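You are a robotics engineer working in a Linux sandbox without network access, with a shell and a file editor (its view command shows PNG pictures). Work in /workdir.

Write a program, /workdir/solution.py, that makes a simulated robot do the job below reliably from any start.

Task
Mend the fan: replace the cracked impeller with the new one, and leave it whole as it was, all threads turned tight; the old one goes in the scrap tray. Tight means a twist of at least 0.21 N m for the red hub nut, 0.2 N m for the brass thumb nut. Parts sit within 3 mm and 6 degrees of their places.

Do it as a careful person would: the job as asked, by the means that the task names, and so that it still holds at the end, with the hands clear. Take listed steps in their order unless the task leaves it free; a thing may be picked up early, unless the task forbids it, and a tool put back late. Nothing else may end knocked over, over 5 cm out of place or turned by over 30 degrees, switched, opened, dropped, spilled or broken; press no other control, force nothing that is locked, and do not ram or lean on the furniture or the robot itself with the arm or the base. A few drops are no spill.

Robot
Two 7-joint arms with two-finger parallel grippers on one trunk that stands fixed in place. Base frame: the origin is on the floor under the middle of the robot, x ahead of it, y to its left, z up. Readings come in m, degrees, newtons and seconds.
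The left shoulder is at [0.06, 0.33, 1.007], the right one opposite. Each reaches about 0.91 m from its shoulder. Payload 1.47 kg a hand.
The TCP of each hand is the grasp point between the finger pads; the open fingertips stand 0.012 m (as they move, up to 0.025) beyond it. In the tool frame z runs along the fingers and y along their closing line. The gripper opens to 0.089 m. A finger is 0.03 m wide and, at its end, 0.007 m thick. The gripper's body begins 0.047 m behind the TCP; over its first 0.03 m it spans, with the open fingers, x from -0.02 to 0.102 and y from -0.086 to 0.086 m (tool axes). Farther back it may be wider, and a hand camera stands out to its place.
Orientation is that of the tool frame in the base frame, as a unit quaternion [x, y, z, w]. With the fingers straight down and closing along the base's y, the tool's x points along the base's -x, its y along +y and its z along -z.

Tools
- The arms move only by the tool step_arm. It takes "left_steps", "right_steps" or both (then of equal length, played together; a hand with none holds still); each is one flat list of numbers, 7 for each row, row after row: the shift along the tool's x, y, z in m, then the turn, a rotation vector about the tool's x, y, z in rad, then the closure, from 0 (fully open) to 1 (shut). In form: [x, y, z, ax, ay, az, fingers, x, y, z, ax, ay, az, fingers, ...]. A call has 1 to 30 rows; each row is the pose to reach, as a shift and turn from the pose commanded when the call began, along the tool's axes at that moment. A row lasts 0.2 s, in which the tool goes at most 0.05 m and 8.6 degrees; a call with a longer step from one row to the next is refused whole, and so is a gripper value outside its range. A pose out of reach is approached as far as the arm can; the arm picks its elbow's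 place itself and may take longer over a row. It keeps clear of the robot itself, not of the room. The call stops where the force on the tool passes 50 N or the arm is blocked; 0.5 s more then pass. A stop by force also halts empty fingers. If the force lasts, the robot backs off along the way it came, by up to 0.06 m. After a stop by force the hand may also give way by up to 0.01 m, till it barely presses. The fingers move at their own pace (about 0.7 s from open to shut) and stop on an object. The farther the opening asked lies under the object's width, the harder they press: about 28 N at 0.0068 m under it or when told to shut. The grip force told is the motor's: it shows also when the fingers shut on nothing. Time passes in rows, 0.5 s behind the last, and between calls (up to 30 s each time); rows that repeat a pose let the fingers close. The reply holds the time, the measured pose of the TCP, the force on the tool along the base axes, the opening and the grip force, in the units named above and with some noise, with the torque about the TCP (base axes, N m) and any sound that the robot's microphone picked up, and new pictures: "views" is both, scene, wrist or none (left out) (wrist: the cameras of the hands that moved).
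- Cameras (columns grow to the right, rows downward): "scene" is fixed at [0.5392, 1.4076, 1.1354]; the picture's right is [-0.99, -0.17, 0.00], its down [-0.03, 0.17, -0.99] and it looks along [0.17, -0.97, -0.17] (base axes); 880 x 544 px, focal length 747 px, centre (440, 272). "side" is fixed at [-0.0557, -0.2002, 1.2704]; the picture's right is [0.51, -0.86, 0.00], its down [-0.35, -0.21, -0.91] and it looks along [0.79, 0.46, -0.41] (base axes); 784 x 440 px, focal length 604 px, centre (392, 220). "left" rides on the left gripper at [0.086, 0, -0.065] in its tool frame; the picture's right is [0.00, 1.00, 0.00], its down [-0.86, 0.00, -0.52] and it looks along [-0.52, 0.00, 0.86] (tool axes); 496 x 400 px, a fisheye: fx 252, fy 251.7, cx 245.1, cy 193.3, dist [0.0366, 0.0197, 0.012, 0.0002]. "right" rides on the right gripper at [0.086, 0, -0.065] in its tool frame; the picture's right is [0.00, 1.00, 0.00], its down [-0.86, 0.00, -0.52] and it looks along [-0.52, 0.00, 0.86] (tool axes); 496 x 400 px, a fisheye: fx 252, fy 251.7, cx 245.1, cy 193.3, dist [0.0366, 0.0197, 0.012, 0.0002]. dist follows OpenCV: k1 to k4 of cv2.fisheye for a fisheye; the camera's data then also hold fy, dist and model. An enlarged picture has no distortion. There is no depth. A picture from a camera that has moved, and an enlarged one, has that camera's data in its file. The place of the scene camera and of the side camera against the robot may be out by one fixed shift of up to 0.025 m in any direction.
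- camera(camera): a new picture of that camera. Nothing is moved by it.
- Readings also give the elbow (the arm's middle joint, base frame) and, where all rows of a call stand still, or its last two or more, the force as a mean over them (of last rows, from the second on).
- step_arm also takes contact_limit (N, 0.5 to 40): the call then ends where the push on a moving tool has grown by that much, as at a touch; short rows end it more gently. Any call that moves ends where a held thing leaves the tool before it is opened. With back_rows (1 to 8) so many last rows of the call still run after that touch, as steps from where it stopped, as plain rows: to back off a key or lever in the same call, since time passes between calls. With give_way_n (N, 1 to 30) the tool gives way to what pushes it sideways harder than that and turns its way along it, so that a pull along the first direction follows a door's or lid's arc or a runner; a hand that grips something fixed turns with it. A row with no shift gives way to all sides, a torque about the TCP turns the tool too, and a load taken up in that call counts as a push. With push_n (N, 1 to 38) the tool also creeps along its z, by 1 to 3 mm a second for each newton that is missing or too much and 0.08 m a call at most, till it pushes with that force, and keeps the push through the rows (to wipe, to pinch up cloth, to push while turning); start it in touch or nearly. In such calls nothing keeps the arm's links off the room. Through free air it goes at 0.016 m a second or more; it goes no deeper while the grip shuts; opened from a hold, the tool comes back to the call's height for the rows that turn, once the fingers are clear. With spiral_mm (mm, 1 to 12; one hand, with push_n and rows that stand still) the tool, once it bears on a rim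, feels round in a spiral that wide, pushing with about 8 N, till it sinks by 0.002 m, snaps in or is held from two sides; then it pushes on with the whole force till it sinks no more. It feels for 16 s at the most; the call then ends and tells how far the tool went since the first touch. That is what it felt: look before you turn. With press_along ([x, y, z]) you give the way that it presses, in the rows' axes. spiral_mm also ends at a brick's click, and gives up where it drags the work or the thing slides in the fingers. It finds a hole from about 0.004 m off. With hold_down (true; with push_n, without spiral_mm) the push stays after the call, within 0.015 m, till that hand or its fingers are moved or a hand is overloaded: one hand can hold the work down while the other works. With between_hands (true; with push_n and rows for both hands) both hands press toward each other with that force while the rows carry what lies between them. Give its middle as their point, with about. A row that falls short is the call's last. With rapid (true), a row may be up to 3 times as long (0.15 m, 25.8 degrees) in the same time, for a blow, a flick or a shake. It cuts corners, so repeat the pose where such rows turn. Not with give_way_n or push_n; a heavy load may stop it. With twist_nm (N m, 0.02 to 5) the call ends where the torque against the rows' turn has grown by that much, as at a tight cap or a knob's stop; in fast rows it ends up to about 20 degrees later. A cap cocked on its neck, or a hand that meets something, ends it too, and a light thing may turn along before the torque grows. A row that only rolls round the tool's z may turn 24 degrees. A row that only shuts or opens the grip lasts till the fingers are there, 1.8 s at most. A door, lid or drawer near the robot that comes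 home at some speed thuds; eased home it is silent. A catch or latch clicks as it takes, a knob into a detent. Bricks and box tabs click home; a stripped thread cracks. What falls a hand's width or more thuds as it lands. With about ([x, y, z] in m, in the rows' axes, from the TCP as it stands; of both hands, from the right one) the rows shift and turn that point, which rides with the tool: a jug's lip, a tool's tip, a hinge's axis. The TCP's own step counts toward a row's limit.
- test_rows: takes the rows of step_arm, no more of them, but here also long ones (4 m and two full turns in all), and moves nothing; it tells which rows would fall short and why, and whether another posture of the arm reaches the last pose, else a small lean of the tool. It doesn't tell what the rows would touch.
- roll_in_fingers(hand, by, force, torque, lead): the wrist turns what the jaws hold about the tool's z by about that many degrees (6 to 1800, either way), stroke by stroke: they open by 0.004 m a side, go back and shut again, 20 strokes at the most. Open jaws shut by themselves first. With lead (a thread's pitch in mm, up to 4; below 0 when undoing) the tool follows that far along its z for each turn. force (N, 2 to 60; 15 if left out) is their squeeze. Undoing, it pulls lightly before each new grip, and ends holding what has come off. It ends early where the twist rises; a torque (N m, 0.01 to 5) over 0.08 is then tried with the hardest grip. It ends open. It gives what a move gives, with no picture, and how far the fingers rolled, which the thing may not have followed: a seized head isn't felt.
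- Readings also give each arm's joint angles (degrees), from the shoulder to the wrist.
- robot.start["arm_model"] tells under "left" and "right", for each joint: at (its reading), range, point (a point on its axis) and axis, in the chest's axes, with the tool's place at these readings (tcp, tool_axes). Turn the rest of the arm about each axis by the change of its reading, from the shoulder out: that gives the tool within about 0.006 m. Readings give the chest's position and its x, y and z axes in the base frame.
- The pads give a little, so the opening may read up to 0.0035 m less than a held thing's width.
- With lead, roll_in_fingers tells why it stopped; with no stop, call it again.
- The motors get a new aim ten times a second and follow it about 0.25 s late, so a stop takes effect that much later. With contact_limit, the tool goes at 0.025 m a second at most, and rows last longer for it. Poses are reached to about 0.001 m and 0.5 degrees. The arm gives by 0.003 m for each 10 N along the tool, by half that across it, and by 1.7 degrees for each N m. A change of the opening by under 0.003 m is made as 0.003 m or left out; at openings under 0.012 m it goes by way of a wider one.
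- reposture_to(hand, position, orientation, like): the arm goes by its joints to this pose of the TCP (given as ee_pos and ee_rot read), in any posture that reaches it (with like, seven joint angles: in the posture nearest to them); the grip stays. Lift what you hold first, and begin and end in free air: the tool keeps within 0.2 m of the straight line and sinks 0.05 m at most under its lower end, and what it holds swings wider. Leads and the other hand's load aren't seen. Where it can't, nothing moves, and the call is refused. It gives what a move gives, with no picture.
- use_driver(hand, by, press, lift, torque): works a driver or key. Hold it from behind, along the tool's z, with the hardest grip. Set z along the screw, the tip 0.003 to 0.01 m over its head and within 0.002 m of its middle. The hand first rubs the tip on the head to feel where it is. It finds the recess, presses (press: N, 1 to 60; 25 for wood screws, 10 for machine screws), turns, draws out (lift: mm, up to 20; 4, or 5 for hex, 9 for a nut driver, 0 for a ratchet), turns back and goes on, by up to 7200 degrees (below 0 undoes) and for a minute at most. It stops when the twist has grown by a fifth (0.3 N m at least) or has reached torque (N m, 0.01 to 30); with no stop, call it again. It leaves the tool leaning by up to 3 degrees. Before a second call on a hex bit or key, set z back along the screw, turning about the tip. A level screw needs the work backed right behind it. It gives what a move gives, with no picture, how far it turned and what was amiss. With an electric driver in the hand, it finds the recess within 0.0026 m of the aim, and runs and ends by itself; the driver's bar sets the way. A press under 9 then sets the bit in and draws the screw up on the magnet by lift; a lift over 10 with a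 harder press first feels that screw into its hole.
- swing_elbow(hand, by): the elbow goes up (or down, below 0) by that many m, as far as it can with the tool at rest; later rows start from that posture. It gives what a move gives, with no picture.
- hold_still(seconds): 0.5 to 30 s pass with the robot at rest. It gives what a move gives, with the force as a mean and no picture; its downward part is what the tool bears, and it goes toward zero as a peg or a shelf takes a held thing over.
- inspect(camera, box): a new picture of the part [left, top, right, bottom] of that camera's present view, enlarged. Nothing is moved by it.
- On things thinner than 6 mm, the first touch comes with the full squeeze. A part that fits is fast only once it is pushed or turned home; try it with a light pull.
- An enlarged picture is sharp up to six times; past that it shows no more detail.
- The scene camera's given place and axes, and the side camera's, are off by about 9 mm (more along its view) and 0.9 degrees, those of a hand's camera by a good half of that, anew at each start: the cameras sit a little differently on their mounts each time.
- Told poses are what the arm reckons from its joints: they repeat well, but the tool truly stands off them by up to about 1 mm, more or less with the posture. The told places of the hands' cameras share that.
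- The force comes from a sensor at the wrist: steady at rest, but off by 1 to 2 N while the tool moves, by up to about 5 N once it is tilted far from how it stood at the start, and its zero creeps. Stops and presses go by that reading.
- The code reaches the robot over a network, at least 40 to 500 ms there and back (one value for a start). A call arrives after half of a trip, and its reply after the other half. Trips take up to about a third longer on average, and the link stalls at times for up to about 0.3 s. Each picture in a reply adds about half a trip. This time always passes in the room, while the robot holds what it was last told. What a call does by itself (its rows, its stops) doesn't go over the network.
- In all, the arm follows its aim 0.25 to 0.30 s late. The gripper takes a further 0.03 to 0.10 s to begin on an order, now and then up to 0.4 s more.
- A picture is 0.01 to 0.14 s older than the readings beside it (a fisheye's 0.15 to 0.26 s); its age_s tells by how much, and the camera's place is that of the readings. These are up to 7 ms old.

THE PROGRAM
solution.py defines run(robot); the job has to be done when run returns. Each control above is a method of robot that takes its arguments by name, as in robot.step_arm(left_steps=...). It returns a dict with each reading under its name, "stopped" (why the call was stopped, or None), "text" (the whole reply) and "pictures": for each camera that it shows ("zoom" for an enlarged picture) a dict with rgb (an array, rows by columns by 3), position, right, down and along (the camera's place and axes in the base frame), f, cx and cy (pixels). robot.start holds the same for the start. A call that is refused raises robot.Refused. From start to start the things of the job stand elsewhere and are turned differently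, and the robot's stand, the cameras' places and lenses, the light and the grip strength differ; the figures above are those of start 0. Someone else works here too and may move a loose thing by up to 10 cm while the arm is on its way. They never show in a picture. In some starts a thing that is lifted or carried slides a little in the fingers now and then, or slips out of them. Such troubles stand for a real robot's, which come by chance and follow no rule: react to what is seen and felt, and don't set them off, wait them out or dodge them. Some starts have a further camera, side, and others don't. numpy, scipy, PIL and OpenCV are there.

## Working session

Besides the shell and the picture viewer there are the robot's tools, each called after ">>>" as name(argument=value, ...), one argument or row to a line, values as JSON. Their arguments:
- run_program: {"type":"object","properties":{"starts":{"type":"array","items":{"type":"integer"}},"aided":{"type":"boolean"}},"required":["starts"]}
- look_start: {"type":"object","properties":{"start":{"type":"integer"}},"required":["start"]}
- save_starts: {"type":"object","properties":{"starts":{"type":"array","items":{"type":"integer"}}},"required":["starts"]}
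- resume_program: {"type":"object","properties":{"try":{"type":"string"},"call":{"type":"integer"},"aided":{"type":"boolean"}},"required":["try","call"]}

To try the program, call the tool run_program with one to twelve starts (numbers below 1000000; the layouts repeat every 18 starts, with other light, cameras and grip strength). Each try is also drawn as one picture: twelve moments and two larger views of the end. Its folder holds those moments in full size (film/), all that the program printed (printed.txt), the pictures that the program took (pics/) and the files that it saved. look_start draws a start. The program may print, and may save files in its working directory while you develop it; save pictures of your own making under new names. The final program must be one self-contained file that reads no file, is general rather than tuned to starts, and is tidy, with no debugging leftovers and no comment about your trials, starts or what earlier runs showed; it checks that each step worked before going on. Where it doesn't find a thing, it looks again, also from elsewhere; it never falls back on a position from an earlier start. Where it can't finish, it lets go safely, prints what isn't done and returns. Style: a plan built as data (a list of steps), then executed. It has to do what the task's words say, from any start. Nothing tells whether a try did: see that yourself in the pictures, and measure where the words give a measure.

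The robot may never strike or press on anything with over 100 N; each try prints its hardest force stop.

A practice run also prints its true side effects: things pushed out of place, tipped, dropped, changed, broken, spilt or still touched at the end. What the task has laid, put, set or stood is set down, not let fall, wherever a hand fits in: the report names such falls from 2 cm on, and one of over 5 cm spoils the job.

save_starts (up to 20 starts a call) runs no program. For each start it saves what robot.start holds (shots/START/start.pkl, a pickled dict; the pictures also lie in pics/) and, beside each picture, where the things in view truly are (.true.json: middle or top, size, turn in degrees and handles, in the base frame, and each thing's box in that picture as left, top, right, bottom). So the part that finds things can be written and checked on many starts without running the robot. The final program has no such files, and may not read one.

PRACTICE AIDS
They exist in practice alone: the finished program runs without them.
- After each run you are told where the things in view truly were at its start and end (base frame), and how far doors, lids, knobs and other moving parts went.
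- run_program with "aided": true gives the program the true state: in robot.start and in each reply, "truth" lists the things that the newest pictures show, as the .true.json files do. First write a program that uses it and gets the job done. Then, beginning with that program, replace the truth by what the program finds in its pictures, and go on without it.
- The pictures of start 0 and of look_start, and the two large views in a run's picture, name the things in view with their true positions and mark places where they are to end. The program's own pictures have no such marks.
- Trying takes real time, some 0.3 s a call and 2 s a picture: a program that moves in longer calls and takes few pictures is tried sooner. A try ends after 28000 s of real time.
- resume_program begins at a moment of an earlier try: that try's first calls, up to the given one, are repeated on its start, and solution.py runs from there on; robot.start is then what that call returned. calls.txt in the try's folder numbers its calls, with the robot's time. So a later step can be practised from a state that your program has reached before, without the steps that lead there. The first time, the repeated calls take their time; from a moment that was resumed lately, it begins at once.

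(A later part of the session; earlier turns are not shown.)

View /workdir/dev/m_scene_0.png

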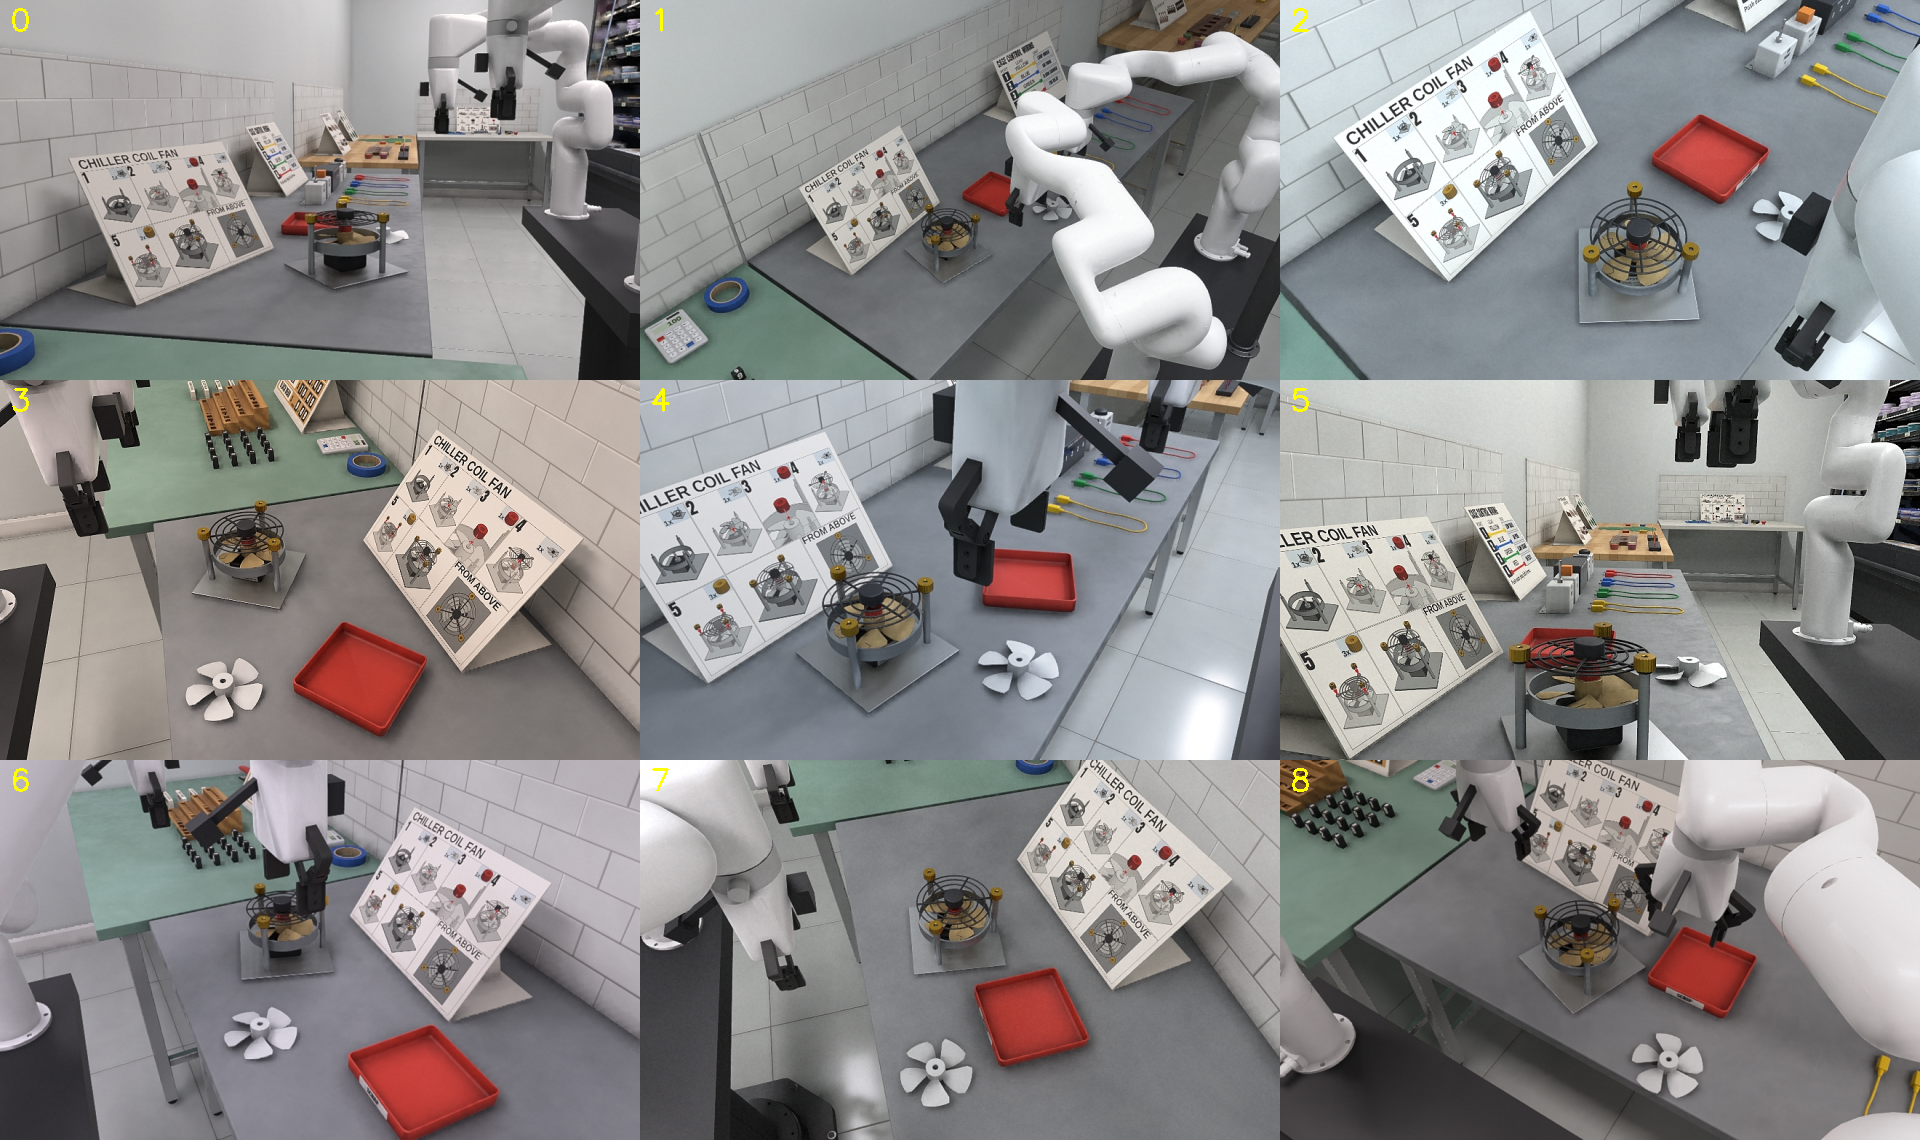

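View /workdir/dev/m_right_0.png

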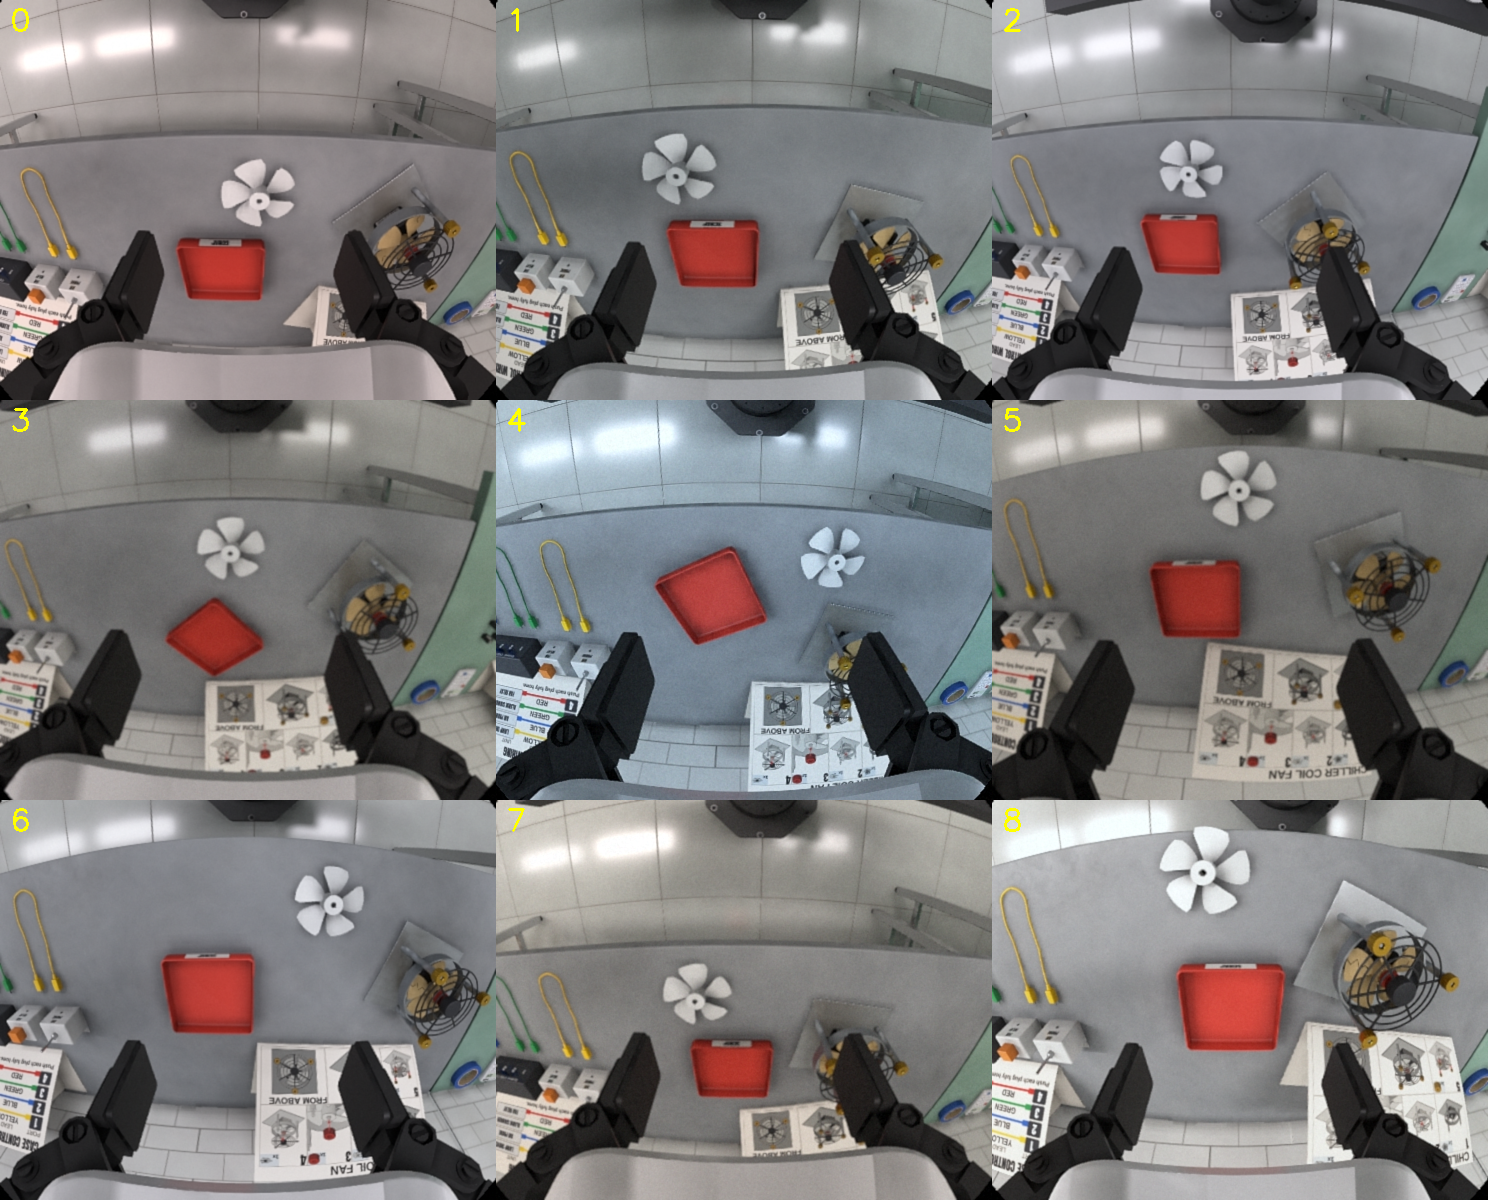

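View /workdir/dev/m_left_1.png

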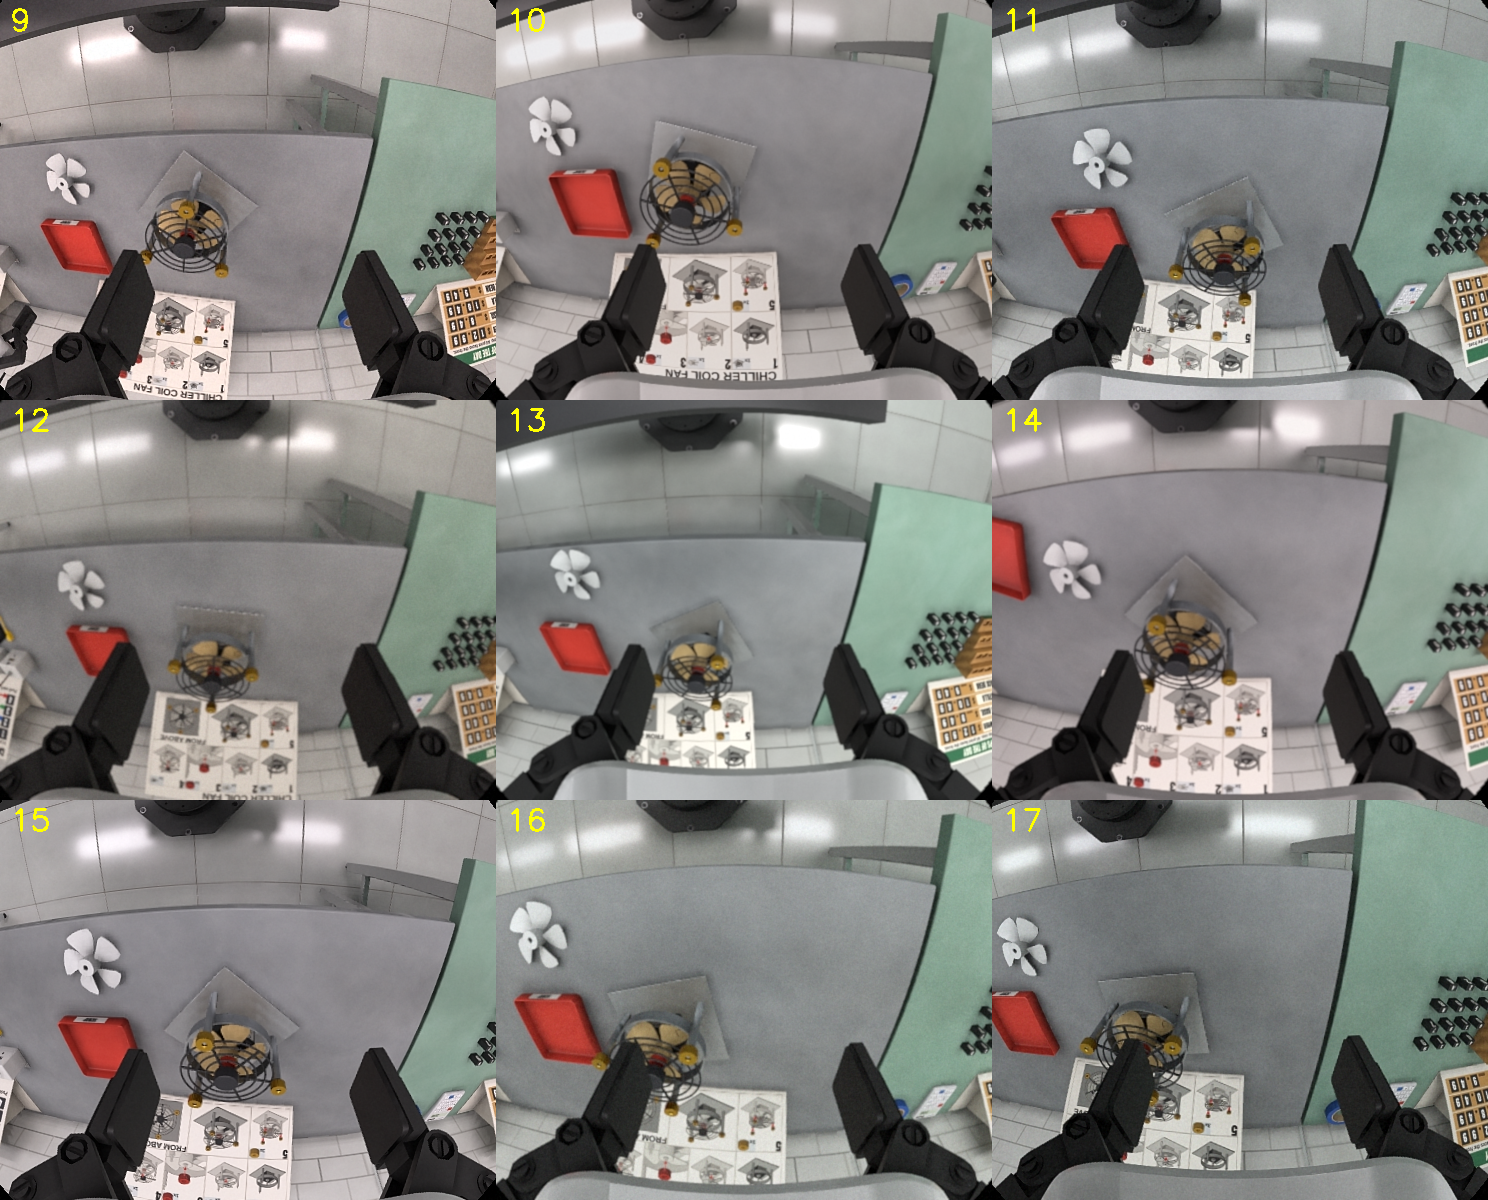

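```bash
cd /workdir; python3 -c "
import pickle
for i in range(18):
    s=pickle.load(open(f'shots/{i}/start.pkl','rb'))
    from scipy.spatial.transform import Rotation as R
    import numpy as np
    for h in ('left','right'):
        p=s['pictures'][h]; Rt=R.from_quat(s[h+'_ee_rot']).as_matrix()
        print(i,h,np.round(Rt.T@(p['position']-s[h+'_ee_pos']),4),np.round(Rt.T@p['along'],3),np.round(Rt.T@p['right'],3),p['f'],p.get('fy'),p['cx'],p['cy'],p.get('dist'),p['rgb'].shape, s[h+'_joint angles'])
"
cat > solution.py <<'E'
import numpy as np, cv2, pickle
from scipy.spatial.transform import Rotation as Rot

def run(robot):
    st=robot.start
    print([k for k in dir(robot) if not k.startswith('_')])
    print(st.get('truth'))
    for box in ([100,20,420,250],[100,150,420,400],[380,250,640,460]):
        r=robot.inspect(camera='scene',box=box)
        print(r['text']); print({k:(v if k!='rgb' else v.shape) for k,v in r['pictures']['zoom'].items()})
    r=robot.inspect(camera='left',box=[150,120,330,300])
    print(r['text']); print({k:(v if k!='rgb' else v.shape) for k,v in r['pictures']['zoom'].items()})
    r=robot.inspect(camera='right',box=[170,130,240,200])
    print(r['text']); print({k:(v if k!='rgb' else v.shape) for k,v in r['pictures']['zoom'].items()})
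    print(r.keys())
E
```

```text
0 left [ 0.0856 -0.0008 -0.0652] [-0.519 -0.001  0.855] [0.    1.    0.001] 252.0 251.7 245.1 193.3 [0.0366 0.0197 0.012  0.0002] (400, 496, 3) [70.9, -49.7, -38.5, 126.2, -28.6, 95.8, -139.4]
0 right [ 0.0861  0.0003 -0.0648] [-0.518  0.002  0.855] [ 0.002  1.    -0.001] 252.0 251.7 245.1 193.3 [0.0366 0.0197 0.012  0.0002] (400, 496, 3) [28.1, 8.9, 12.6, 95.1, -2.0, 76.3, -138.9]
1 left [ 0.0859  0.0007 -0.0652] [-0.516  0.     0.856] [-0.001  1.    -0.001] 252.0 251.7 245.1 193.3 [0.0366 0.0197 0.012  0.0002] (400, 496, 3) [68.2, -39.0, -35.9, 115.3, -21.8, 97.4, -144.1]
1 right [ 0.0871  0.0004 -0.0648] [-0.518  0.001  0.856] [-0.     1.    -0.001] 252.0 251.7 245.1 193.3 [0.0366 0.0197 0.012  0.0002] (400, 496, 3) [27.1, -3.6, 4.1, 108.0, 0.3, 75.5, -148.9]
2 left [ 0.087   0.0002 -0.065 ] [-0.517 -0.001  0.856] [-0.001  1.     0.   ] 252.0 251.7 245.1 193.3 [0.0366 0.0197 0.012  0.0002] (400, 496, 3) [62.2, -30.2, -24.0, 120.6, -11.8, 87.5, -138.3]
2 right [ 0.0864 -0.0005 -0.0644] [-0.517 -0.     0.856] [-0.001  1.    -0.   ] 252.0 251.7 245.1 193.3 [0.0366 0.0197 0.012  0.0002] (400, 496, 3) [58.8, -20.6, -19.8, 111.1, -6.8, 88.4, -139.6]
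3 left [ 0.0854  0.0001 -0.0651] [-0.514  0.001  0.858] [ 0.     1.    -0.001] 252.0 251.7 245.1 193.3 [0.0366 0.0197 0.012  0.0002] (400, 496, 3) [-54.3, -27.1, 32.2, 124.6, 14.2, 79.2, 152.3]
3 right [ 0.0866  0.0005 -0.0648] [-0.515  0.001  0.857] [ 0.     1.    -0.001] 252.0 251.7 245.1 193.3 [0.0366 0.0197 0.012  0.0002] (400, 496, 3) [42.7, 2.5, 4.3, 87.2, -0.2, 90.3, -133.1]
4 left [ 0.0869 -0.0004 -0.0648] [-0.517  0.001  0.856] [ 0.002  1.    -0.   ] 252.0 251.7 245.1 193.3 [0.0366 0.0197 0.012  0.0002] (400, 496, 3) [79.9, -45.2, -47.7, 108.4, -32.6, 103.3, -146.3]
4 right [ 0.0869 -0.0004 -0.0638] [-0.517  0.002  0.856] [ 0.003  1.    -0.001] 252.0 251.7 245.1 193.3 [0.0366 0.0197 0.012  0.0002] (400, 496, 3) [36.5, -12.2, 1.4, 105.9, 0.2, 86.3, -142.1]
5 left [ 0.0868  0.0006 -0.0653] [-0.516 -0.     0.857] [-0.  1.  0.] 252.0 251.7 245.1 193.3 [0.0366 0.0197 0.012  0.0002] (400, 496, 3) [49.3, -35.8, -26.7, 122.4, -15.2, 90.3, -153.1]
5 right [ 0.0864 -0.0003 -0.0646] [-0.517  0.     0.856] [-0.  1. -0.] 252.0 251.7 245.1 193.3 [0.0366 0.0197 0.012  0.0002] (400, 496, 3) [36.3, -10.5, 2.4, 102.4, 0.5, 88.0, -141.4]
6 left [ 0.0857 -0.0004 -0.0649] [-0.517  0.     0.856] [ 0.  1. -0.] 252.0 251.7 245.1 193.3 [0.0366 0.0197 0.012  0.0002] (400, 496, 3) [-59.7, -29.1, 30.0, 125.1, 14.3, 80.9, 144.8]
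6 right [ 0.0864  0.0005 -0.0646] [-0.517  0.001  0.856] [-0.     1.    -0.001] 252.0 251.7 245.1 193.3 [0.0366 0.0197 0.012  0.0002] (400, 496, 3) [23.5, 6.5, 15.1, 85.9, -1.8, 87.8, -141.4]
7 left [ 0.0864  0.0011 -0.0654] [-0.517  0.003  0.856] [ 0.001  1.    -0.002] 252.0 251.7 245.1 193.3 [0.0366 0.0197 0.012  0.0002] (400, 496, 3) [84.9, -38.7, -46.2, 115.7, -26.9, 93.0, -135.7]
7 right [ 0.0869 -0.0002 -0.0646] [-0.518  0.002  0.856] [ 0.003  1.    -0.001] 252.0 251.7 245.1 193.3 [0.0366 0.0197 0.012  0.0002] (400, 496, 3) [40.9, -12.5, -2.2, 113.9, -0.5, 78.7, -141.2]
8 left [ 0.0858  0.0005 -0.0652] [-0.517  0.002  0.856] [ 0.002  1.    -0.002] 252.0 251.7 245.1 193.3 [0.0366 0.0197 0.012  0.0002] (400, 496, 3) [40.0, -13.5, -13.7, 118.1, -3.3, 75.1, -152.5]
8 right [ 0.0866  0.0001 -0.0647] [-0.518  0.001  0.856] [ 0.002  1.    -0.   ] 252.0 251.7 245.1 193.3 [0.0366 0.0197 0.012  0.0002] (400, 496, 3) [82.6, -29.2, -49.0, 120.8, -22.0, 80.1, -138.5]
9 left [ 0.0857  0.0006 -0.0655] [-0.515  0.001  0.857] [ 0.002  1.    -0.   ] 252.0 251.7 245.1 193.3 [0.0366 0.0197 0.012  0.0002] (400, 496, 3) [63.6, -49.2, -32.7, 121.3, -24.7, 101.8, -144.6]
9 right [ 0.0867  0.0005 -0.0649] [-0.515  0.     0.857] [0.001 1.    0.   ] 252.0 251.7 245.1 193.3 [0.0366 0.0197 0.012  0.0002] (400, 496, 3) [26.8, 19.0, -1.5, 81.3, 0.4, 79.6, -154.7]
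10 left [ 0.0858 -0.001  -0.0654] [-0.517  0.     0.856] [ 0.  1. -0.] 252.0 251.7 245.1 193.3 [0.0366 0.0197 0.012  0.0002] (400, 496, 3) [51.0, -32.8, -27.0, 119.5, -14.3, 90.4, -152.3]
10 right [ 0.0856  0.0007 -0.0645] [-0.518  0.     0.855] [-0.001  1.    -0.001] 252.0 251.7 245.1 193.3 [0.0366 0.0197 0.012  0.0002] (400, 496, 3) [36.3, -10.7, 2.2, 102.8, 0.4, 87.8, -141.5]
11 left [ 0.0856 -0.0008 -0.0652] [-0.516  0.001  0.857] [-0.     1.    -0.001] 252.0 251.7 245.1 193.3 [0.0366 0.0197 0.012  0.0002] (400, 496, 3) [37.2, -35.7, -19.8, 126.5, -11.5, 87.5, -158.8]
11 right [ 0.0861  0.0004 -0.0648] [-0.516  0.     0.857] [0. 1. 0.] 252.0 251.7 245.1 193.3 [0.0366 0.0197 0.012  0.0002] (400, 496, 3) [29.3, 1.4, 5.5, 103.9, -0.1, 74.7, -145.1]
12 left [ 0.0854 -0.0005 -0.0651] [-0.516 -0.001  0.856] [-0.001  1.     0.001] 252.0 251.7 245.1 193.3 [0.0366 0.0197 0.012  0.0002] (400, 496, 3) [53.1, -20.9, -15.7, 111.7, -5.6, 88.4, -141.3]
12 right [ 0.0863  0.0005 -0.0644] [-0.518 -0.001  0.856] [-0.     1.     0.001] 252.0 251.7 245.1 193.3 [0.0366 0.0197 0.012  0.0002] (400, 496, 3) [81.2, -28.5, -48.4, 121.7, -21.4, 78.9, -139.3]
13 left [ 0.0871 -0.0002 -0.0652] [-0.517  0.001  0.856] [-0.001  1.    -0.002] 252.0 251.7 245.1 193.3 [0.0366 0.0197 0.012  0.0002] (400, 496, 3) [66.6, -39.4, -26.6, 121.6, -16.5, 94.6, -136.0]
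13 right [ 0.0861 -0.0005 -0.0646] [-0.517  0.001  0.856] [ 0.001  1.    -0.001] 252.0 251.7 245.1 193.3 [0.0366 0.0197 0.012  0.0002] (400, 496, 3) [56.4, -21.6, -18.2, 113.1, -6.6, 87.5, -140.3]
14 left [ 0.0874 -0.0002 -0.0654] [-0.518  0.001  0.856] [-0.     1.    -0.001] 252.0 251.7 245.1 193.3 [0.0366 0.0197 0.012  0.0002] (400, 496, 3) [84.2, -37.1, -48.0, 120.1, -26.7, 87.0, -136.0]
14 right [ 0.086  -0.0007 -0.0644] [-0.518  0.001  0.855] [ 0.  1. -0.] 252.0 251.7 245.1 193.3 [0.0366 0.0197 0.012  0.0002] (400, 496, 3) [42.7, -13.0, -4.7, 104.1, -1.0, 88.8, -141.7]
15 left [ 0.0869  0.0008 -0.0652] [-0.518  0.001  0.855] [-0.     1.    -0.001] 252.0 251.7 245.1 193.3 [0.0366 0.0197 0.012  0.0002] (400, 496, 3) [53.5, -29.0, -29.4, 124.9, -13.8, 81.2, -150.4]
15 right [ 0.0867 -0.0004 -0.0646] [-0.517 -0.     0.856] [-0.001  1.    -0.   ] 252.0 251.7 245.1 193.3 [0.0366 0.0197 0.012  0.0002] (400, 496, 3) [37.9, -7.0, 3.8, 111.2, 0.4, 75.7, -138.5]
16 left [ 0.0861 -0.001  -0.0654] [-0.518  0.001  0.855] [-0.     1.    -0.001] 252.0 251.7 245.1 193.3 [0.0366 0.0197 0.012  0.0002] (400, 496, 3) [38.6, -19.7, -15.6, 124.0, -5.4, 75.0, -154.8]
16 right [ 0.0856  0.0006 -0.0646] [-0.518 -0.     0.856] [-0.  1.  0.] 252.0 251.7 245.1 193.3 [0.0366 0.0197 0.012  0.0002] (400, 496, 3) [63.7, -31.9, -24.7, 118.0, -12.8, 91.5, -137.9]
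17 left [ 0.0863 -0.0006 -0.0652] [-0.517 -0.     0.856] [-0.  1.  0.] 252.0 251.7 245.1 193.3 [0.0366 0.0197 0.012  0.0002] (400, 496, 3) [-61.6, -21.0, 31.7, 119.1, 11.0, 79.0, 146.3]
17 right [ 0.086  -0.0002 -0.0647] [-0.518  0.001  0.855] [ 0.001  1.    -0.001] 252.0 251.7 245.1 193.3 [0.0366 0.0197 0.012  0.0002] (400, 496, 3) [38.3, -1.4, 6.2, 92.6, 0.0, 88.8, -135.5]
```

>>> run_program(
  starts=[2],
  aided=true,
)

```text
start 2: the program ran to its end; ended at 1 s after 5 calls; force stops 0; side effects: none; picture: runs/002_start2/film.png
truly, at the start (base frame, m): fan motor middle [0.63, 0.061, 0.806], turned -137.0 degrees; new impeller middle [0.492, -0.209, 0.754], turned -5.0 degrees; fan guard middle [0.636, 0.054, 0.866], turned -137.0 degrees; red hub nut middle [0.63, 0.061, 0.835], turned -137.0 degrees; brass thumb nut middle [0.688, -0.001, 0.867], turned -137.0 degrees; brass thumb nut middle [0.655, 0.141, 0.867], turned -137.0 degrees; brass thumb nut middle [0.548, 0.042, 0.867], turned -137.0 degrees; cracked impeller middle [0.63, 0.061, 0.814], turned -137.0 degrees; scrap top [0.686, -0.245, 0.744], turned -90.0 degrees
truly, at the end (base frame, m): fan motor middle [0.63, 0.061, 0.806], turned -137.0 degrees; new impeller middle [0.492, -0.209, 0.754], turned -5.0 degrees; fan guard middle [0.636, 0.054, 0.866], turned -137.0 degrees; red hub nut middle [0.63, 0.061, 0.835], turned -137.0 degrees; brass thumb nut middle [0.688, -0.001, 0.867], turned -137.0 degrees; brass thumb nut middle [0.655, 0.141, 0.867], turned -137.0 degrees; brass thumb nut middle [0.548, 0.042, 0.867], turned -137.0 degrees; cracked impeller middle [0.63, 0.061, 0.814], turned -137.0 degrees; scrap top [0.686, -0.245, 0.744], turned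 -90.0 degrees
'foot_top_z': [0.856, 0.876]}, {'name': 'red hub nut', 'centre': [0.63, 0.061, 0.835], 'size': [0.028, 0.028, 0.015], 'yaw': -137.0, 'tilt': 0, 'foot_top_z': [0.828, 0.843]}, {'name': 'brass thumb nut', 'centre': [0.688, -0.001, 0.867], 'size': [0.025, 0.025, 0.015], 'yaw': -137.0, 'tilt': 0, 'foot_top_z': [0.86, 0.875]}, {'name': 'brass thumb nut', 'centre': [0.655, 0.141, 0.867], 'size': [0.025, 0.025, 0.015], 'yaw': -137.0, 'tilt': 0, 'foot_top_z': [0.86, 0.875]}, {'name': 'brass thumb nut', 'centre': [0.548, 0.042, 0.867], 'size': [0.025, 0.025, 0.015], 'yaw': -137.0, 'tilt': 0, 'foot_top_z': [0.86, 0.875]}, {'name': 'cracked impeller', 'centre': [0.63, 0.061, 0.814], 'size': [0.126, 0.126, 0.028], 'yaw': -137.0, 'tilt': 0, 'foot_top_z': [0.8, 0.828]}, {'name': 'scrap', 'top': [0.686, -0.245, 0.744], 'size': [0.164, 0.164], 'yaw': -90.0}]
2.37 times; it has an f, cx and cy of its own
{'position': array([0.3477, 0.4476, 1.556 ]), 'right': array([-0.7585, -0.6516,  0.    ]), 'down': array([-0.5003,  0.5824, -0.6407]), 'along': array([ 0.4175, -0.486 , -0.7678]), 'f': 1767.6, 'cx': 865.7, 'cy': 596.0, 'age_s': 0.128, 'rgb': (544, 880, 3)}
2.18 times; it has an f, cx and cy of its own
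{'position': array([0.3477, 0.4476, 1.556 ]), 'right': array([-0.7585, -0.6516,  0.    ]), 'down': array([-0.5003,  0.5824, -0.6407]), 'along': array([ 0.4175, -0.486 , -0.7678]), 'f': 1626.2, 'cx': 831.7, 'cy': 265.5, 'age_s': 0.117, 'rgb': (544, 880, 3)}
2.59 times; it has an f, cx and cy of its own
{'position': array([0.3477, 0.4476, 1.556 ]), 'right': array([-0.7585, -0.6516,  0.    ]), 'down': array([-0.5003,  0.5824, -0.6407]), 'along': array([ 0.4175, -0.486 , -0.7678]), 'f': 1935.9, 'cx': 258.7, 'cy': 57.0, 'age_s': 0.097, 'rgb': (544, 880, 3)}
2.51 times; it has an f, cx and cy of its own
{'position': array([0.2677, 0.1653, 1.1633]), 'right': array([-5.e-04,  1.e+00, -3.e-04]), 'down': array([8.559e-01, 7.000e-04, 5.172e-01]), 'along': array([ 5.172e-01,  1.000e-04, -8.559e-01]), 'f': 631.7, 'cx': 263.0, 'cy': 198.4, 'age_s': 0.24, 'rgb': (496, 496, 3)}
6.75 times; it has an f, cx and cy of its own
{'position': array([ 0.2854, -0.123 ,  1.1839]), 'right': array([-6.e-04,  1.e+00,  3.e-04]), 'down': array([8.557e-01, 4.000e-04, 5.174e-01]), 'along': array([ 5.174e-01,  6.000e-04, -8.557e-01]), 'f': 1701.8, 'cx': 530.6, 'cy': 448.5, 'age_s': 0.22, 'rgb': (496, 496, 3)}
dict_keys(['stopped', 'text', '6.75 times; it has an f, cx and cy of its own', 'truth', 'pictures'])
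```

```bash
cd /workdir; ls -R runs | head -40; head -c 600 runs/002_start2/printed.txt; cat runs/002_start2/calls.txt
```

```text
runs:
002_start2

runs/002_start2:
calls.txt
film
film.png
pics
printed.txt
solution.py

runs/002_start2/film:
00_0s.png
01_0s.png
02_0s.png
03_0s.png
04_0s.png
05_0s.png
06_1s.png
07_1s.png
08_1s.png
09_1s.png
10_1s.png
11_1s.png

runs/002_start2/pics:
000_left.json
000_left.png
000_right.json
000_right.png
000_scene.json
000_scene.png
000_side.json
000_side.png
001_zoom.json
001_zoom.png
002_zoom.json
002_zoom.png
003_zoom.json
003_zoom.png
['Refused', 'start']
[{'name': 'fan motor', 'centre': [0.63, 0.061, 0.806], 'size': [0.19, 0.19, 0.132], 'yaw': -137.0, 'tilt': 0, 'foot_top_z': [0.74, 0.872]}, {'name': 'new impeller', 'centre': [0.492, -0.209, 0.754], 'size': [0.126, 0.126, 0.028], 'yaw': -5.0, 'tilt': 0, 'foot_top_z': [0.74, 0.768]}, {'name': 'fan guard', 'centre': [0.636, 0.054, 0.866], 'size': [0.163, 0.168, 0.02], 'yaw': -137.0, 'tilt': 0, 'foot_top_z': [0.856, 0.876]}, {'name': 'red hub nut', 'centre': [0.63, 0.061, 0.835], 'size': [0.028, 0.028, 0.015], 'yaw': -137.0, 'tilt': 0, 'foot_top_z': [0.828, 0.843]}, {'name': 1 0.1 s inspect
2 0.3 s inspect
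3 0.5 s inspect
4 0.7 s inspect
5 0.8 s inspect
```

View /workdir/runs/002_start2/pics/001_zoom.png

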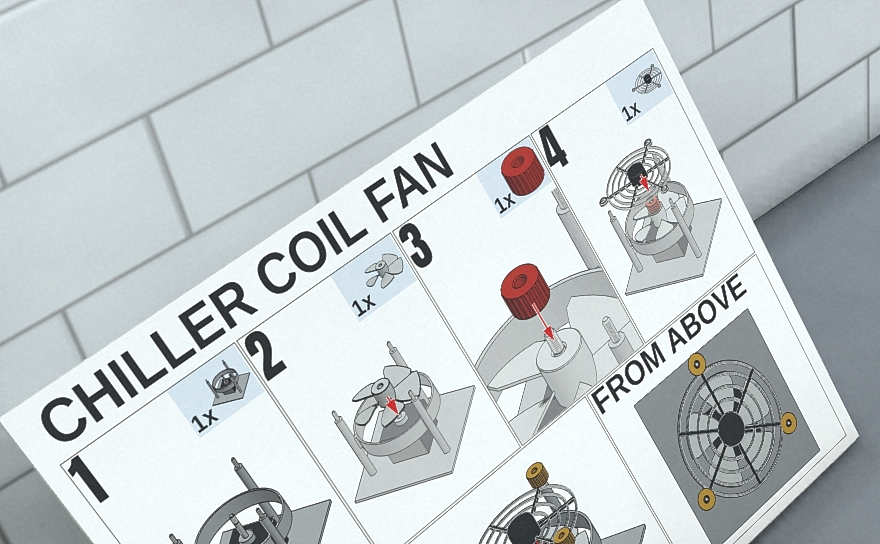

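View /workdir/runs/002_start2/pics/002_zoom.png

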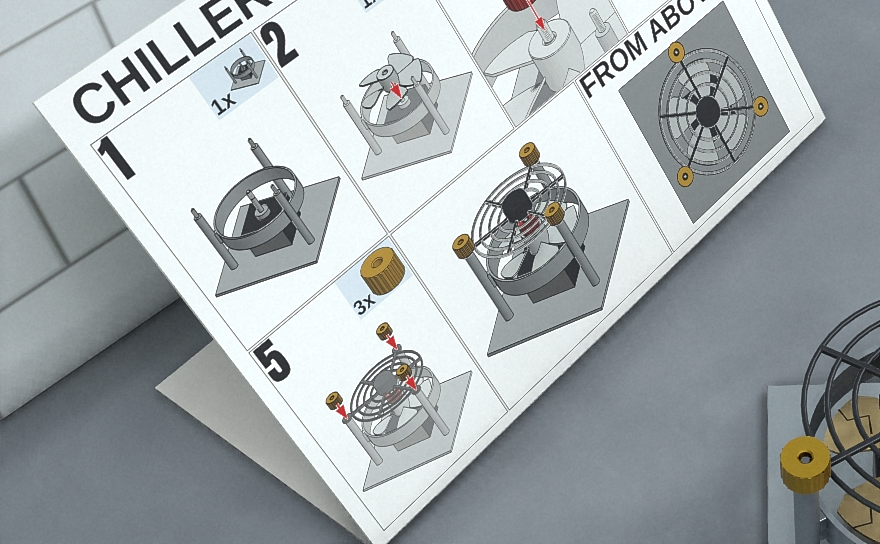

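View /workdir/runs/002_start2/pics/003_zoom.png

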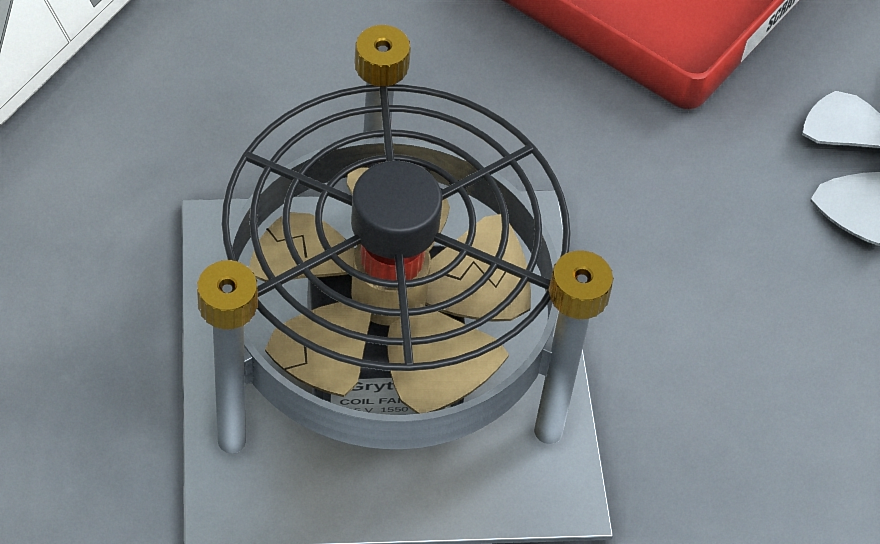

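View /workdir/runs/002_start2/pics/005_zoom.png

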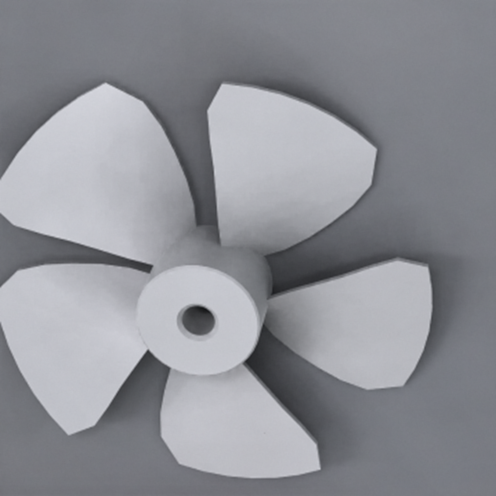

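```bash
cd /workdir; cat > dev/base.py <<'E'
import numpy as np, cv2, pickle, json
from scipy.spatial.transform import Rotation as Rot
np.set_printoptions(precision=4,suppress=True,linewidth=200)
SH={'left':np.array([.06,.33,1.007]),'right':np.array([.06,-.33,1.007])}
def orient(yaw,lean=0.):
    return Rot.from_euler('z',yaw,degrees=True).as_matrix()@np.diag([1.,-1,-1])@Rot.from_euler('y',lean,degrees=True).as_matrix()
def wrap(a): return (a+180)%360-180
def project(pic,P):
    P=np.atleast_2d(P)-pic['position']
    x,y,z=P@pic['right'],P@pic['down'],P@pic['along']
    if pic.get('model')=='fisheye':
        r=np.hypot(x,y)+1e-12; t=np.arctan2(r,z); k=pic['dist']
        d=t*(1+k[0]*t**2+k[1]*t**4+k[2]*t**6+k[3]*t**8)
        return np.c_[pic['cx']+pic['f']*d*x/r,pic['cy']+pic['fy']*d*y/r]
    return np.c_[pic['cx']+pic['f']*x/z,pic['cy']+pic['f']*y/z]
class Arm:
    def __init__(s,robot,hand):
        s.robot=robot;s.hand=hand;s.take(robot.start);s.grip=0. if s.width>.08 else 1.;s.shots=[]
        s.mount=None
        if hand in robot.start.get('pictures',{}): s.setmount(robot.start['pictures'][hand])
    def setmount(s,p):
        s.mount=dict(p); s.mount.pop('rgb')
        s.mp=s.R.T@(p['position']-s.p); s.mR=s.R.T@np.c_[p['right'],p['down'],p['along']]
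    def take(s,r):
        h=s.hand;s.r=r
        if h+'_ee_pos' in r:
            s.p=np.array(r[h+'_ee_pos']);s.R=Rot.from_quat(r[h+'_ee_rot']).as_matrix()
            s.F=np.array(r[h+'_force']);s.T=np.array(r[h+'_wrist_torque']);s.width=r[h+'_width'];s.q=r[h+'_joint angles'];s.gf=r[h+'_grasp_force']
        return r
    @property
    def yaw(s): return np.degrees(np.arctan2(s.R[0,1],-s.R[1,1]))
    def radial(s,p): d=np.array(p)-SH[s.hand];return np.degrees(np.arctan2(d[1],d[0]))
    def say(s,t=''):
        r=s.r;extra=[l for l in r['text'].split('\n') if not l.startswith(('left_','right_','chest','time'))]
        print(t,'t',r.get('time'),'p',s.p,'yaw %.1f tilt %.1f'%(s.yaw,np.degrees(np.arccos(min(1,-s.R[2,2])))),'F',s.F,'T',s.T,'w',s.width,'gf',s.gf,'q',s.q,'stop',r['stopped'],extra)
    def rows(s,poses,grips,**kw):
        flat=[]
        for (p,R),g in zip(poses,grips):
            flat+=list(s.R.T@(p-s.p))+list(Rot.from_matrix(s.R.T@R).as_rotvec())+[g]
        s.grip=grips[-1]
        kw.setdefault('views','none')
        return s.take(s.robot.step_arm(**{s.hand+'_steps':[float(v) for v in flat]},**kw))
    def move(s,p,yaw=None,lean=0.,grip=None,step=.04,hold=1,**kw):
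        p=np.array(p,float);g=s.grip if grip is None else grip
        y0=s.yaw; r0=s.radial(s.p); r1=s.radial(p)
        if yaw is None: yaw=y0
        dy=(r1+wrap(yaw-r1))-(r0+wrap(y0-r0))
        l0=np.degrees(np.arcsin(s.R[2,0]))
        n=max(1,int(np.ceil(max(np.linalg.norm(p-s.p)/step,np.hypot(dy,lean-l0)/7.5))))
        P=[(s.p+(p-s.p)*k/n,orient(y0+dy*k/n,l0+(lean-l0)*k/n)) for k in range(1,n+1)]
        P+=[P[-1]]*hold
        while P:
            m=len(P) if len(P)<=22 else 20
            r=s.rows(P[:m],[g]*m,**kw);P=P[m:]
            if r['stopped']: break
        return r
    def fingers(s,g,n=1,**kw):
        s.grip=g
        return s.take(s.robot.step_arm(**{s.hand+'_steps':[0,0,0,0,0,0,g]*n},views='none',**kw))
    def cam(s):
        C=s.R@s.mR
        return dict(s.mount,position=s.p+s.R@s.mp,right=C[:,0],down=C[:,1],along=C[:,2])
    def shot(s,tag=''):
        r=s.robot.camera(camera=s.hand);p=r['pictures'][s.hand]
        if s.mount is None: s.setmount(p)
        s.shots.append(dict(p,tag=tag,tcp=s.p,R=s.R,truth=r.get('truth')));return p
    def zoom(s,P,half,tag=''):
        if s.mount is None: s.shot()
        c=s.cam();u=project(c,P)[0];h=max(38,252*half/np.linalg.norm(P-c['position']))
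        box=[int(max(0,u[0]-h)),int(max(0,u[1]-h)),int(min(495,u[0]+h)),int(min(399,u[1]+h))]
        r=s.robot.inspect(camera=s.hand,box=box);p=r['pictures']['zoom']
        s.shots.append(dict(p,tag=tag,tcp=s.p,R=s.R,box=box,truth=r.get('truth')));return p
def things(r,name): return [t for t in r['truth'] if t['name']==name]
def gw(w): return float(np.clip(1-w/.089,0,1))
E
cat > dev/e1.py <<'E'
def run(robot):
    L=Arm(robot,'left');st=robot.start
    nuts=sorted([np.array(t['centre']) for t in things(st,'brass thumb nut')],key=lambda p:p[0])
    c=np.array(things(st,'red hub nut')[0]['centre'])
    try:
        n=nuts[1];ra=L.radial(n)
        L.move([n[0],n[1],1.0],yaw=ra+120);L.say('over')
        for dy,z in ((120,.95),(60,.95),(0,.95),(-60,.92),(-120,.95)):
            L.move([n[0],n[1],z],yaw=ra+dy);L.say('look')
            L.zoom(n+[0,0,.007],.02,'nut');L.zoom(c+[0,0,.03],.1,'fan')
        L.move([n[0],n[1],.90],yaw=ra,grip=gw(.045));L.say()
        L.shot()
        L.move([n[0],n[1],.876],yaw=ra,contact_limit=5);L.say('down')
        L.shot()
        L.fingers(1.);L.say('shut')
        L.zoom(n,.03,'grip')
        robot.camera(camera='scene')
        L.take(robot.roll_in_fingers(hand='left',by=-360,force=30,torque=.6,lead=-1.));L.say('roll')
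        print(L.r['text'])
        L.zoom(n,.03,'rolled');print(L.shots[-1]['truth'])
    finally:
        pickle.dump(L.shots,open('shots.pkl','wb'))
E
cat dev/base.py dev/e1.py > solution.py
```

```text
(no output)
```

>>> run_program(
  starts=[5],
  aided=true,
)

```text
start 5: the program ran to its end; ended at 66 s after 26 calls; force stops 0; side effects: none; picture: runs/003_start5/film.png
truly, at the start (base frame, m): fan motor middle [0.515, 0.201, 0.806], turned -67.0 degrees; new impeller middle [0.369, -0.061, 0.754], turned 108.0 degrees; fan guard middle [0.524, 0.204, 0.866], turned -67.0 degrees; red hub nut middle [0.515, 0.201, 0.835], turned -67.0 degrees; brass thumb nut middle [0.593, 0.233, 0.867], turned -67.0 degrees; brass thumb nut middle [0.449, 0.252, 0.867], turned -67.0 degrees; brass thumb nut middle [0.505, 0.117, 0.867], turned -67.0 degrees; cracked impeller middle [0.515, 0.201, 0.814], turned -67.0 degrees; scrap top [0.586, -0.145, 0.744], turned -90.0 degrees; scrap tray middle [0.586, -0.145, 0.755], turned -90.0 degrees
truly, at the end (base frame, m): fan motor middle [0.516, 0.201, 0.806], turned -67.0 degrees; new impeller middle [0.369, -0.061, 0.754], turned 108.0 degrees; fan guard middle [0.524, 0.204, 0.866], turned -67.0 degrees; red hub nut middle [0.516, 0.201, 0.835], turned -67.0 degrees; brass thumb nut middle [0.593, 0.233, 0.867], turned -67.0 degrees; brass thumb nut middle [0.449, 0.252, 0.867], turned -67.0 degrees; brass thumb nut middle [0.505, 0.117, 0.868], turned -70.0 degrees; cracked impeller middle [0.515, 0.201, 0.814], turned -67.0 degrees; scrap top [0.586, -0.145, 0.744], turned -90.0 degrees; scrap tray middle [0.586, -0.145, 0.755], turned -90.0 degrees; leaflet middle [0.838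, 0.055, 0.873], turned -100.0 degrees
61] yaw -25.8 tilt 0.5 F [ 0.1 -0.3  0.1] T [0.03 0.02 0.  ] w 0.0374 gf 0.0 q [15.6, 9.7, 10.5, 119.4, -2.5, 50.7, 1.7] stop None ['fingers rolled: -360.0', 'strokes: 4']
time: 66.1
left_ee_pos: [0.5046, 0.1165, 0.8861]
left_ee_rot: [0.975, -0.223, 0.004, -0.001]
left_force: [0.1, -0.3, 0.1]
left_mean force: [0.16, -0.18, 0.02]
left_wrist_torque: [0.03, 0.02, 0.0]
left_width: 0.0374
left_grasp_force: 0.0
left_joint angles: [15.6, 9.7, 10.5, 119.4, -2.5, 50.7, 1.7]
left_elbow: [0.1542, 0.2939, 1.287]
right_ee_pos: [0.3857, -0.066, 1.1236]
right_ee_rot: [0.0, 1.0, 0.0, 0.0]
right_force: [-0.3, -0.2, 0.0]
right_mean force: [-0.18, -0.19, 0.11]
right_wrist_torque: [0.02, -0.05, 0.01]
right_width: 0.0889
right_grasp_force: 0.2
right_joint angles: [36.2, -10.5, 2.4, 102.4, 0.5, 88.0, -141.4]
right_elbow: [0.057, -0.3292, 1.305]
chest position: [-0.0001, 0.0002, 1.0069]
chest axes: [[1.0, 0.0, 0.0], [0.0, 1.0, 0.0], [0.0, 0.0, 1.0]]
fingers rolled: -360.0
strokes: 4
[{'name': 'fan motor', 'centre': [0.516, 0.201, 0.806], 'size': [0.19, 0.19, 0.132], 'yaw': -67.0, 'tilt': 0, 'foot_top_z': [0.74, 0.872]}, {'name': 'new impeller', 'centre': [0.369, -0.061, 0.754], 'size': [0.126, 0.126, 0.028], 'yaw': 108.0, 'tilt': 0, 'foot_top_z': [0.74, 0.768]}, {'name': 'fan guard', 'centre': [0.524, 0.204, 0.866], 'size': [0.163, 0.168, 0.02], 'yaw': -67.0, 'tilt': 0, 'foot_top_z': [0.856, 0.876]}, {'name': 'red hub nut', 'centre': [0.516, 0.201, 0.835], 'size': [0.028, 0.028, 0.015], 'yaw': -67.0, 'tilt': 0, 'foot_top_z': [0.828, 0.843]}, {'name': 'brass thumb nut', 'centre': [0.593, 0.233, 0.867], 'size': [0.025, 0.025, 0.015], 'yaw': -67.0, 'tilt': 0, 'foot_top_z': [0.86, 0.875]}, {'name': 'brass thumb nut', 'centre': [0.449, 0.252, 0.867], 'size': [0.025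, 0.025, 0.015], 'yaw': -67.0, 'tilt': 0, 'foot_top_z': [0.86, 0.875]}, {'name': 'brass thumb nut', 'centre': [0.505, 0.117, 0.868], 'size': [0.025, 0.025, 0.015], 'yaw': -70.0, 'tilt': 0, 'foot_top_z': [0.861, 0.876]}, {'name': 'cracked impeller', 'centre': [0.515, 0.201, 0.814], 'size': [0.126, 0.126, 0.028], 'yaw': -67.0, 'tilt': 0, 'foot_top_z': [0.8, 0.828]}, {'name': 'scrap', 'top': [0.586, -0.145, 0.744], 'size': [0.164, 0.164], 'yaw': -90.0}, {'name': 'scrap tray', 'centre': [0.586, -0.145, 0.755], 'size': [0.17, 0.17, 0.03], 'yaw': -90.0, 'tilt': 0, 'foot_top_z': [0.74, 0.77]}, {'name': 'leaflet', 'centre': [0.838, 0.055, 0.873], 'size': [0.42, 0.193, 0.265], 'yaw': -100.0, 'tilt': 0, 'foot_top_z': [0.74, 1.005]}]
```

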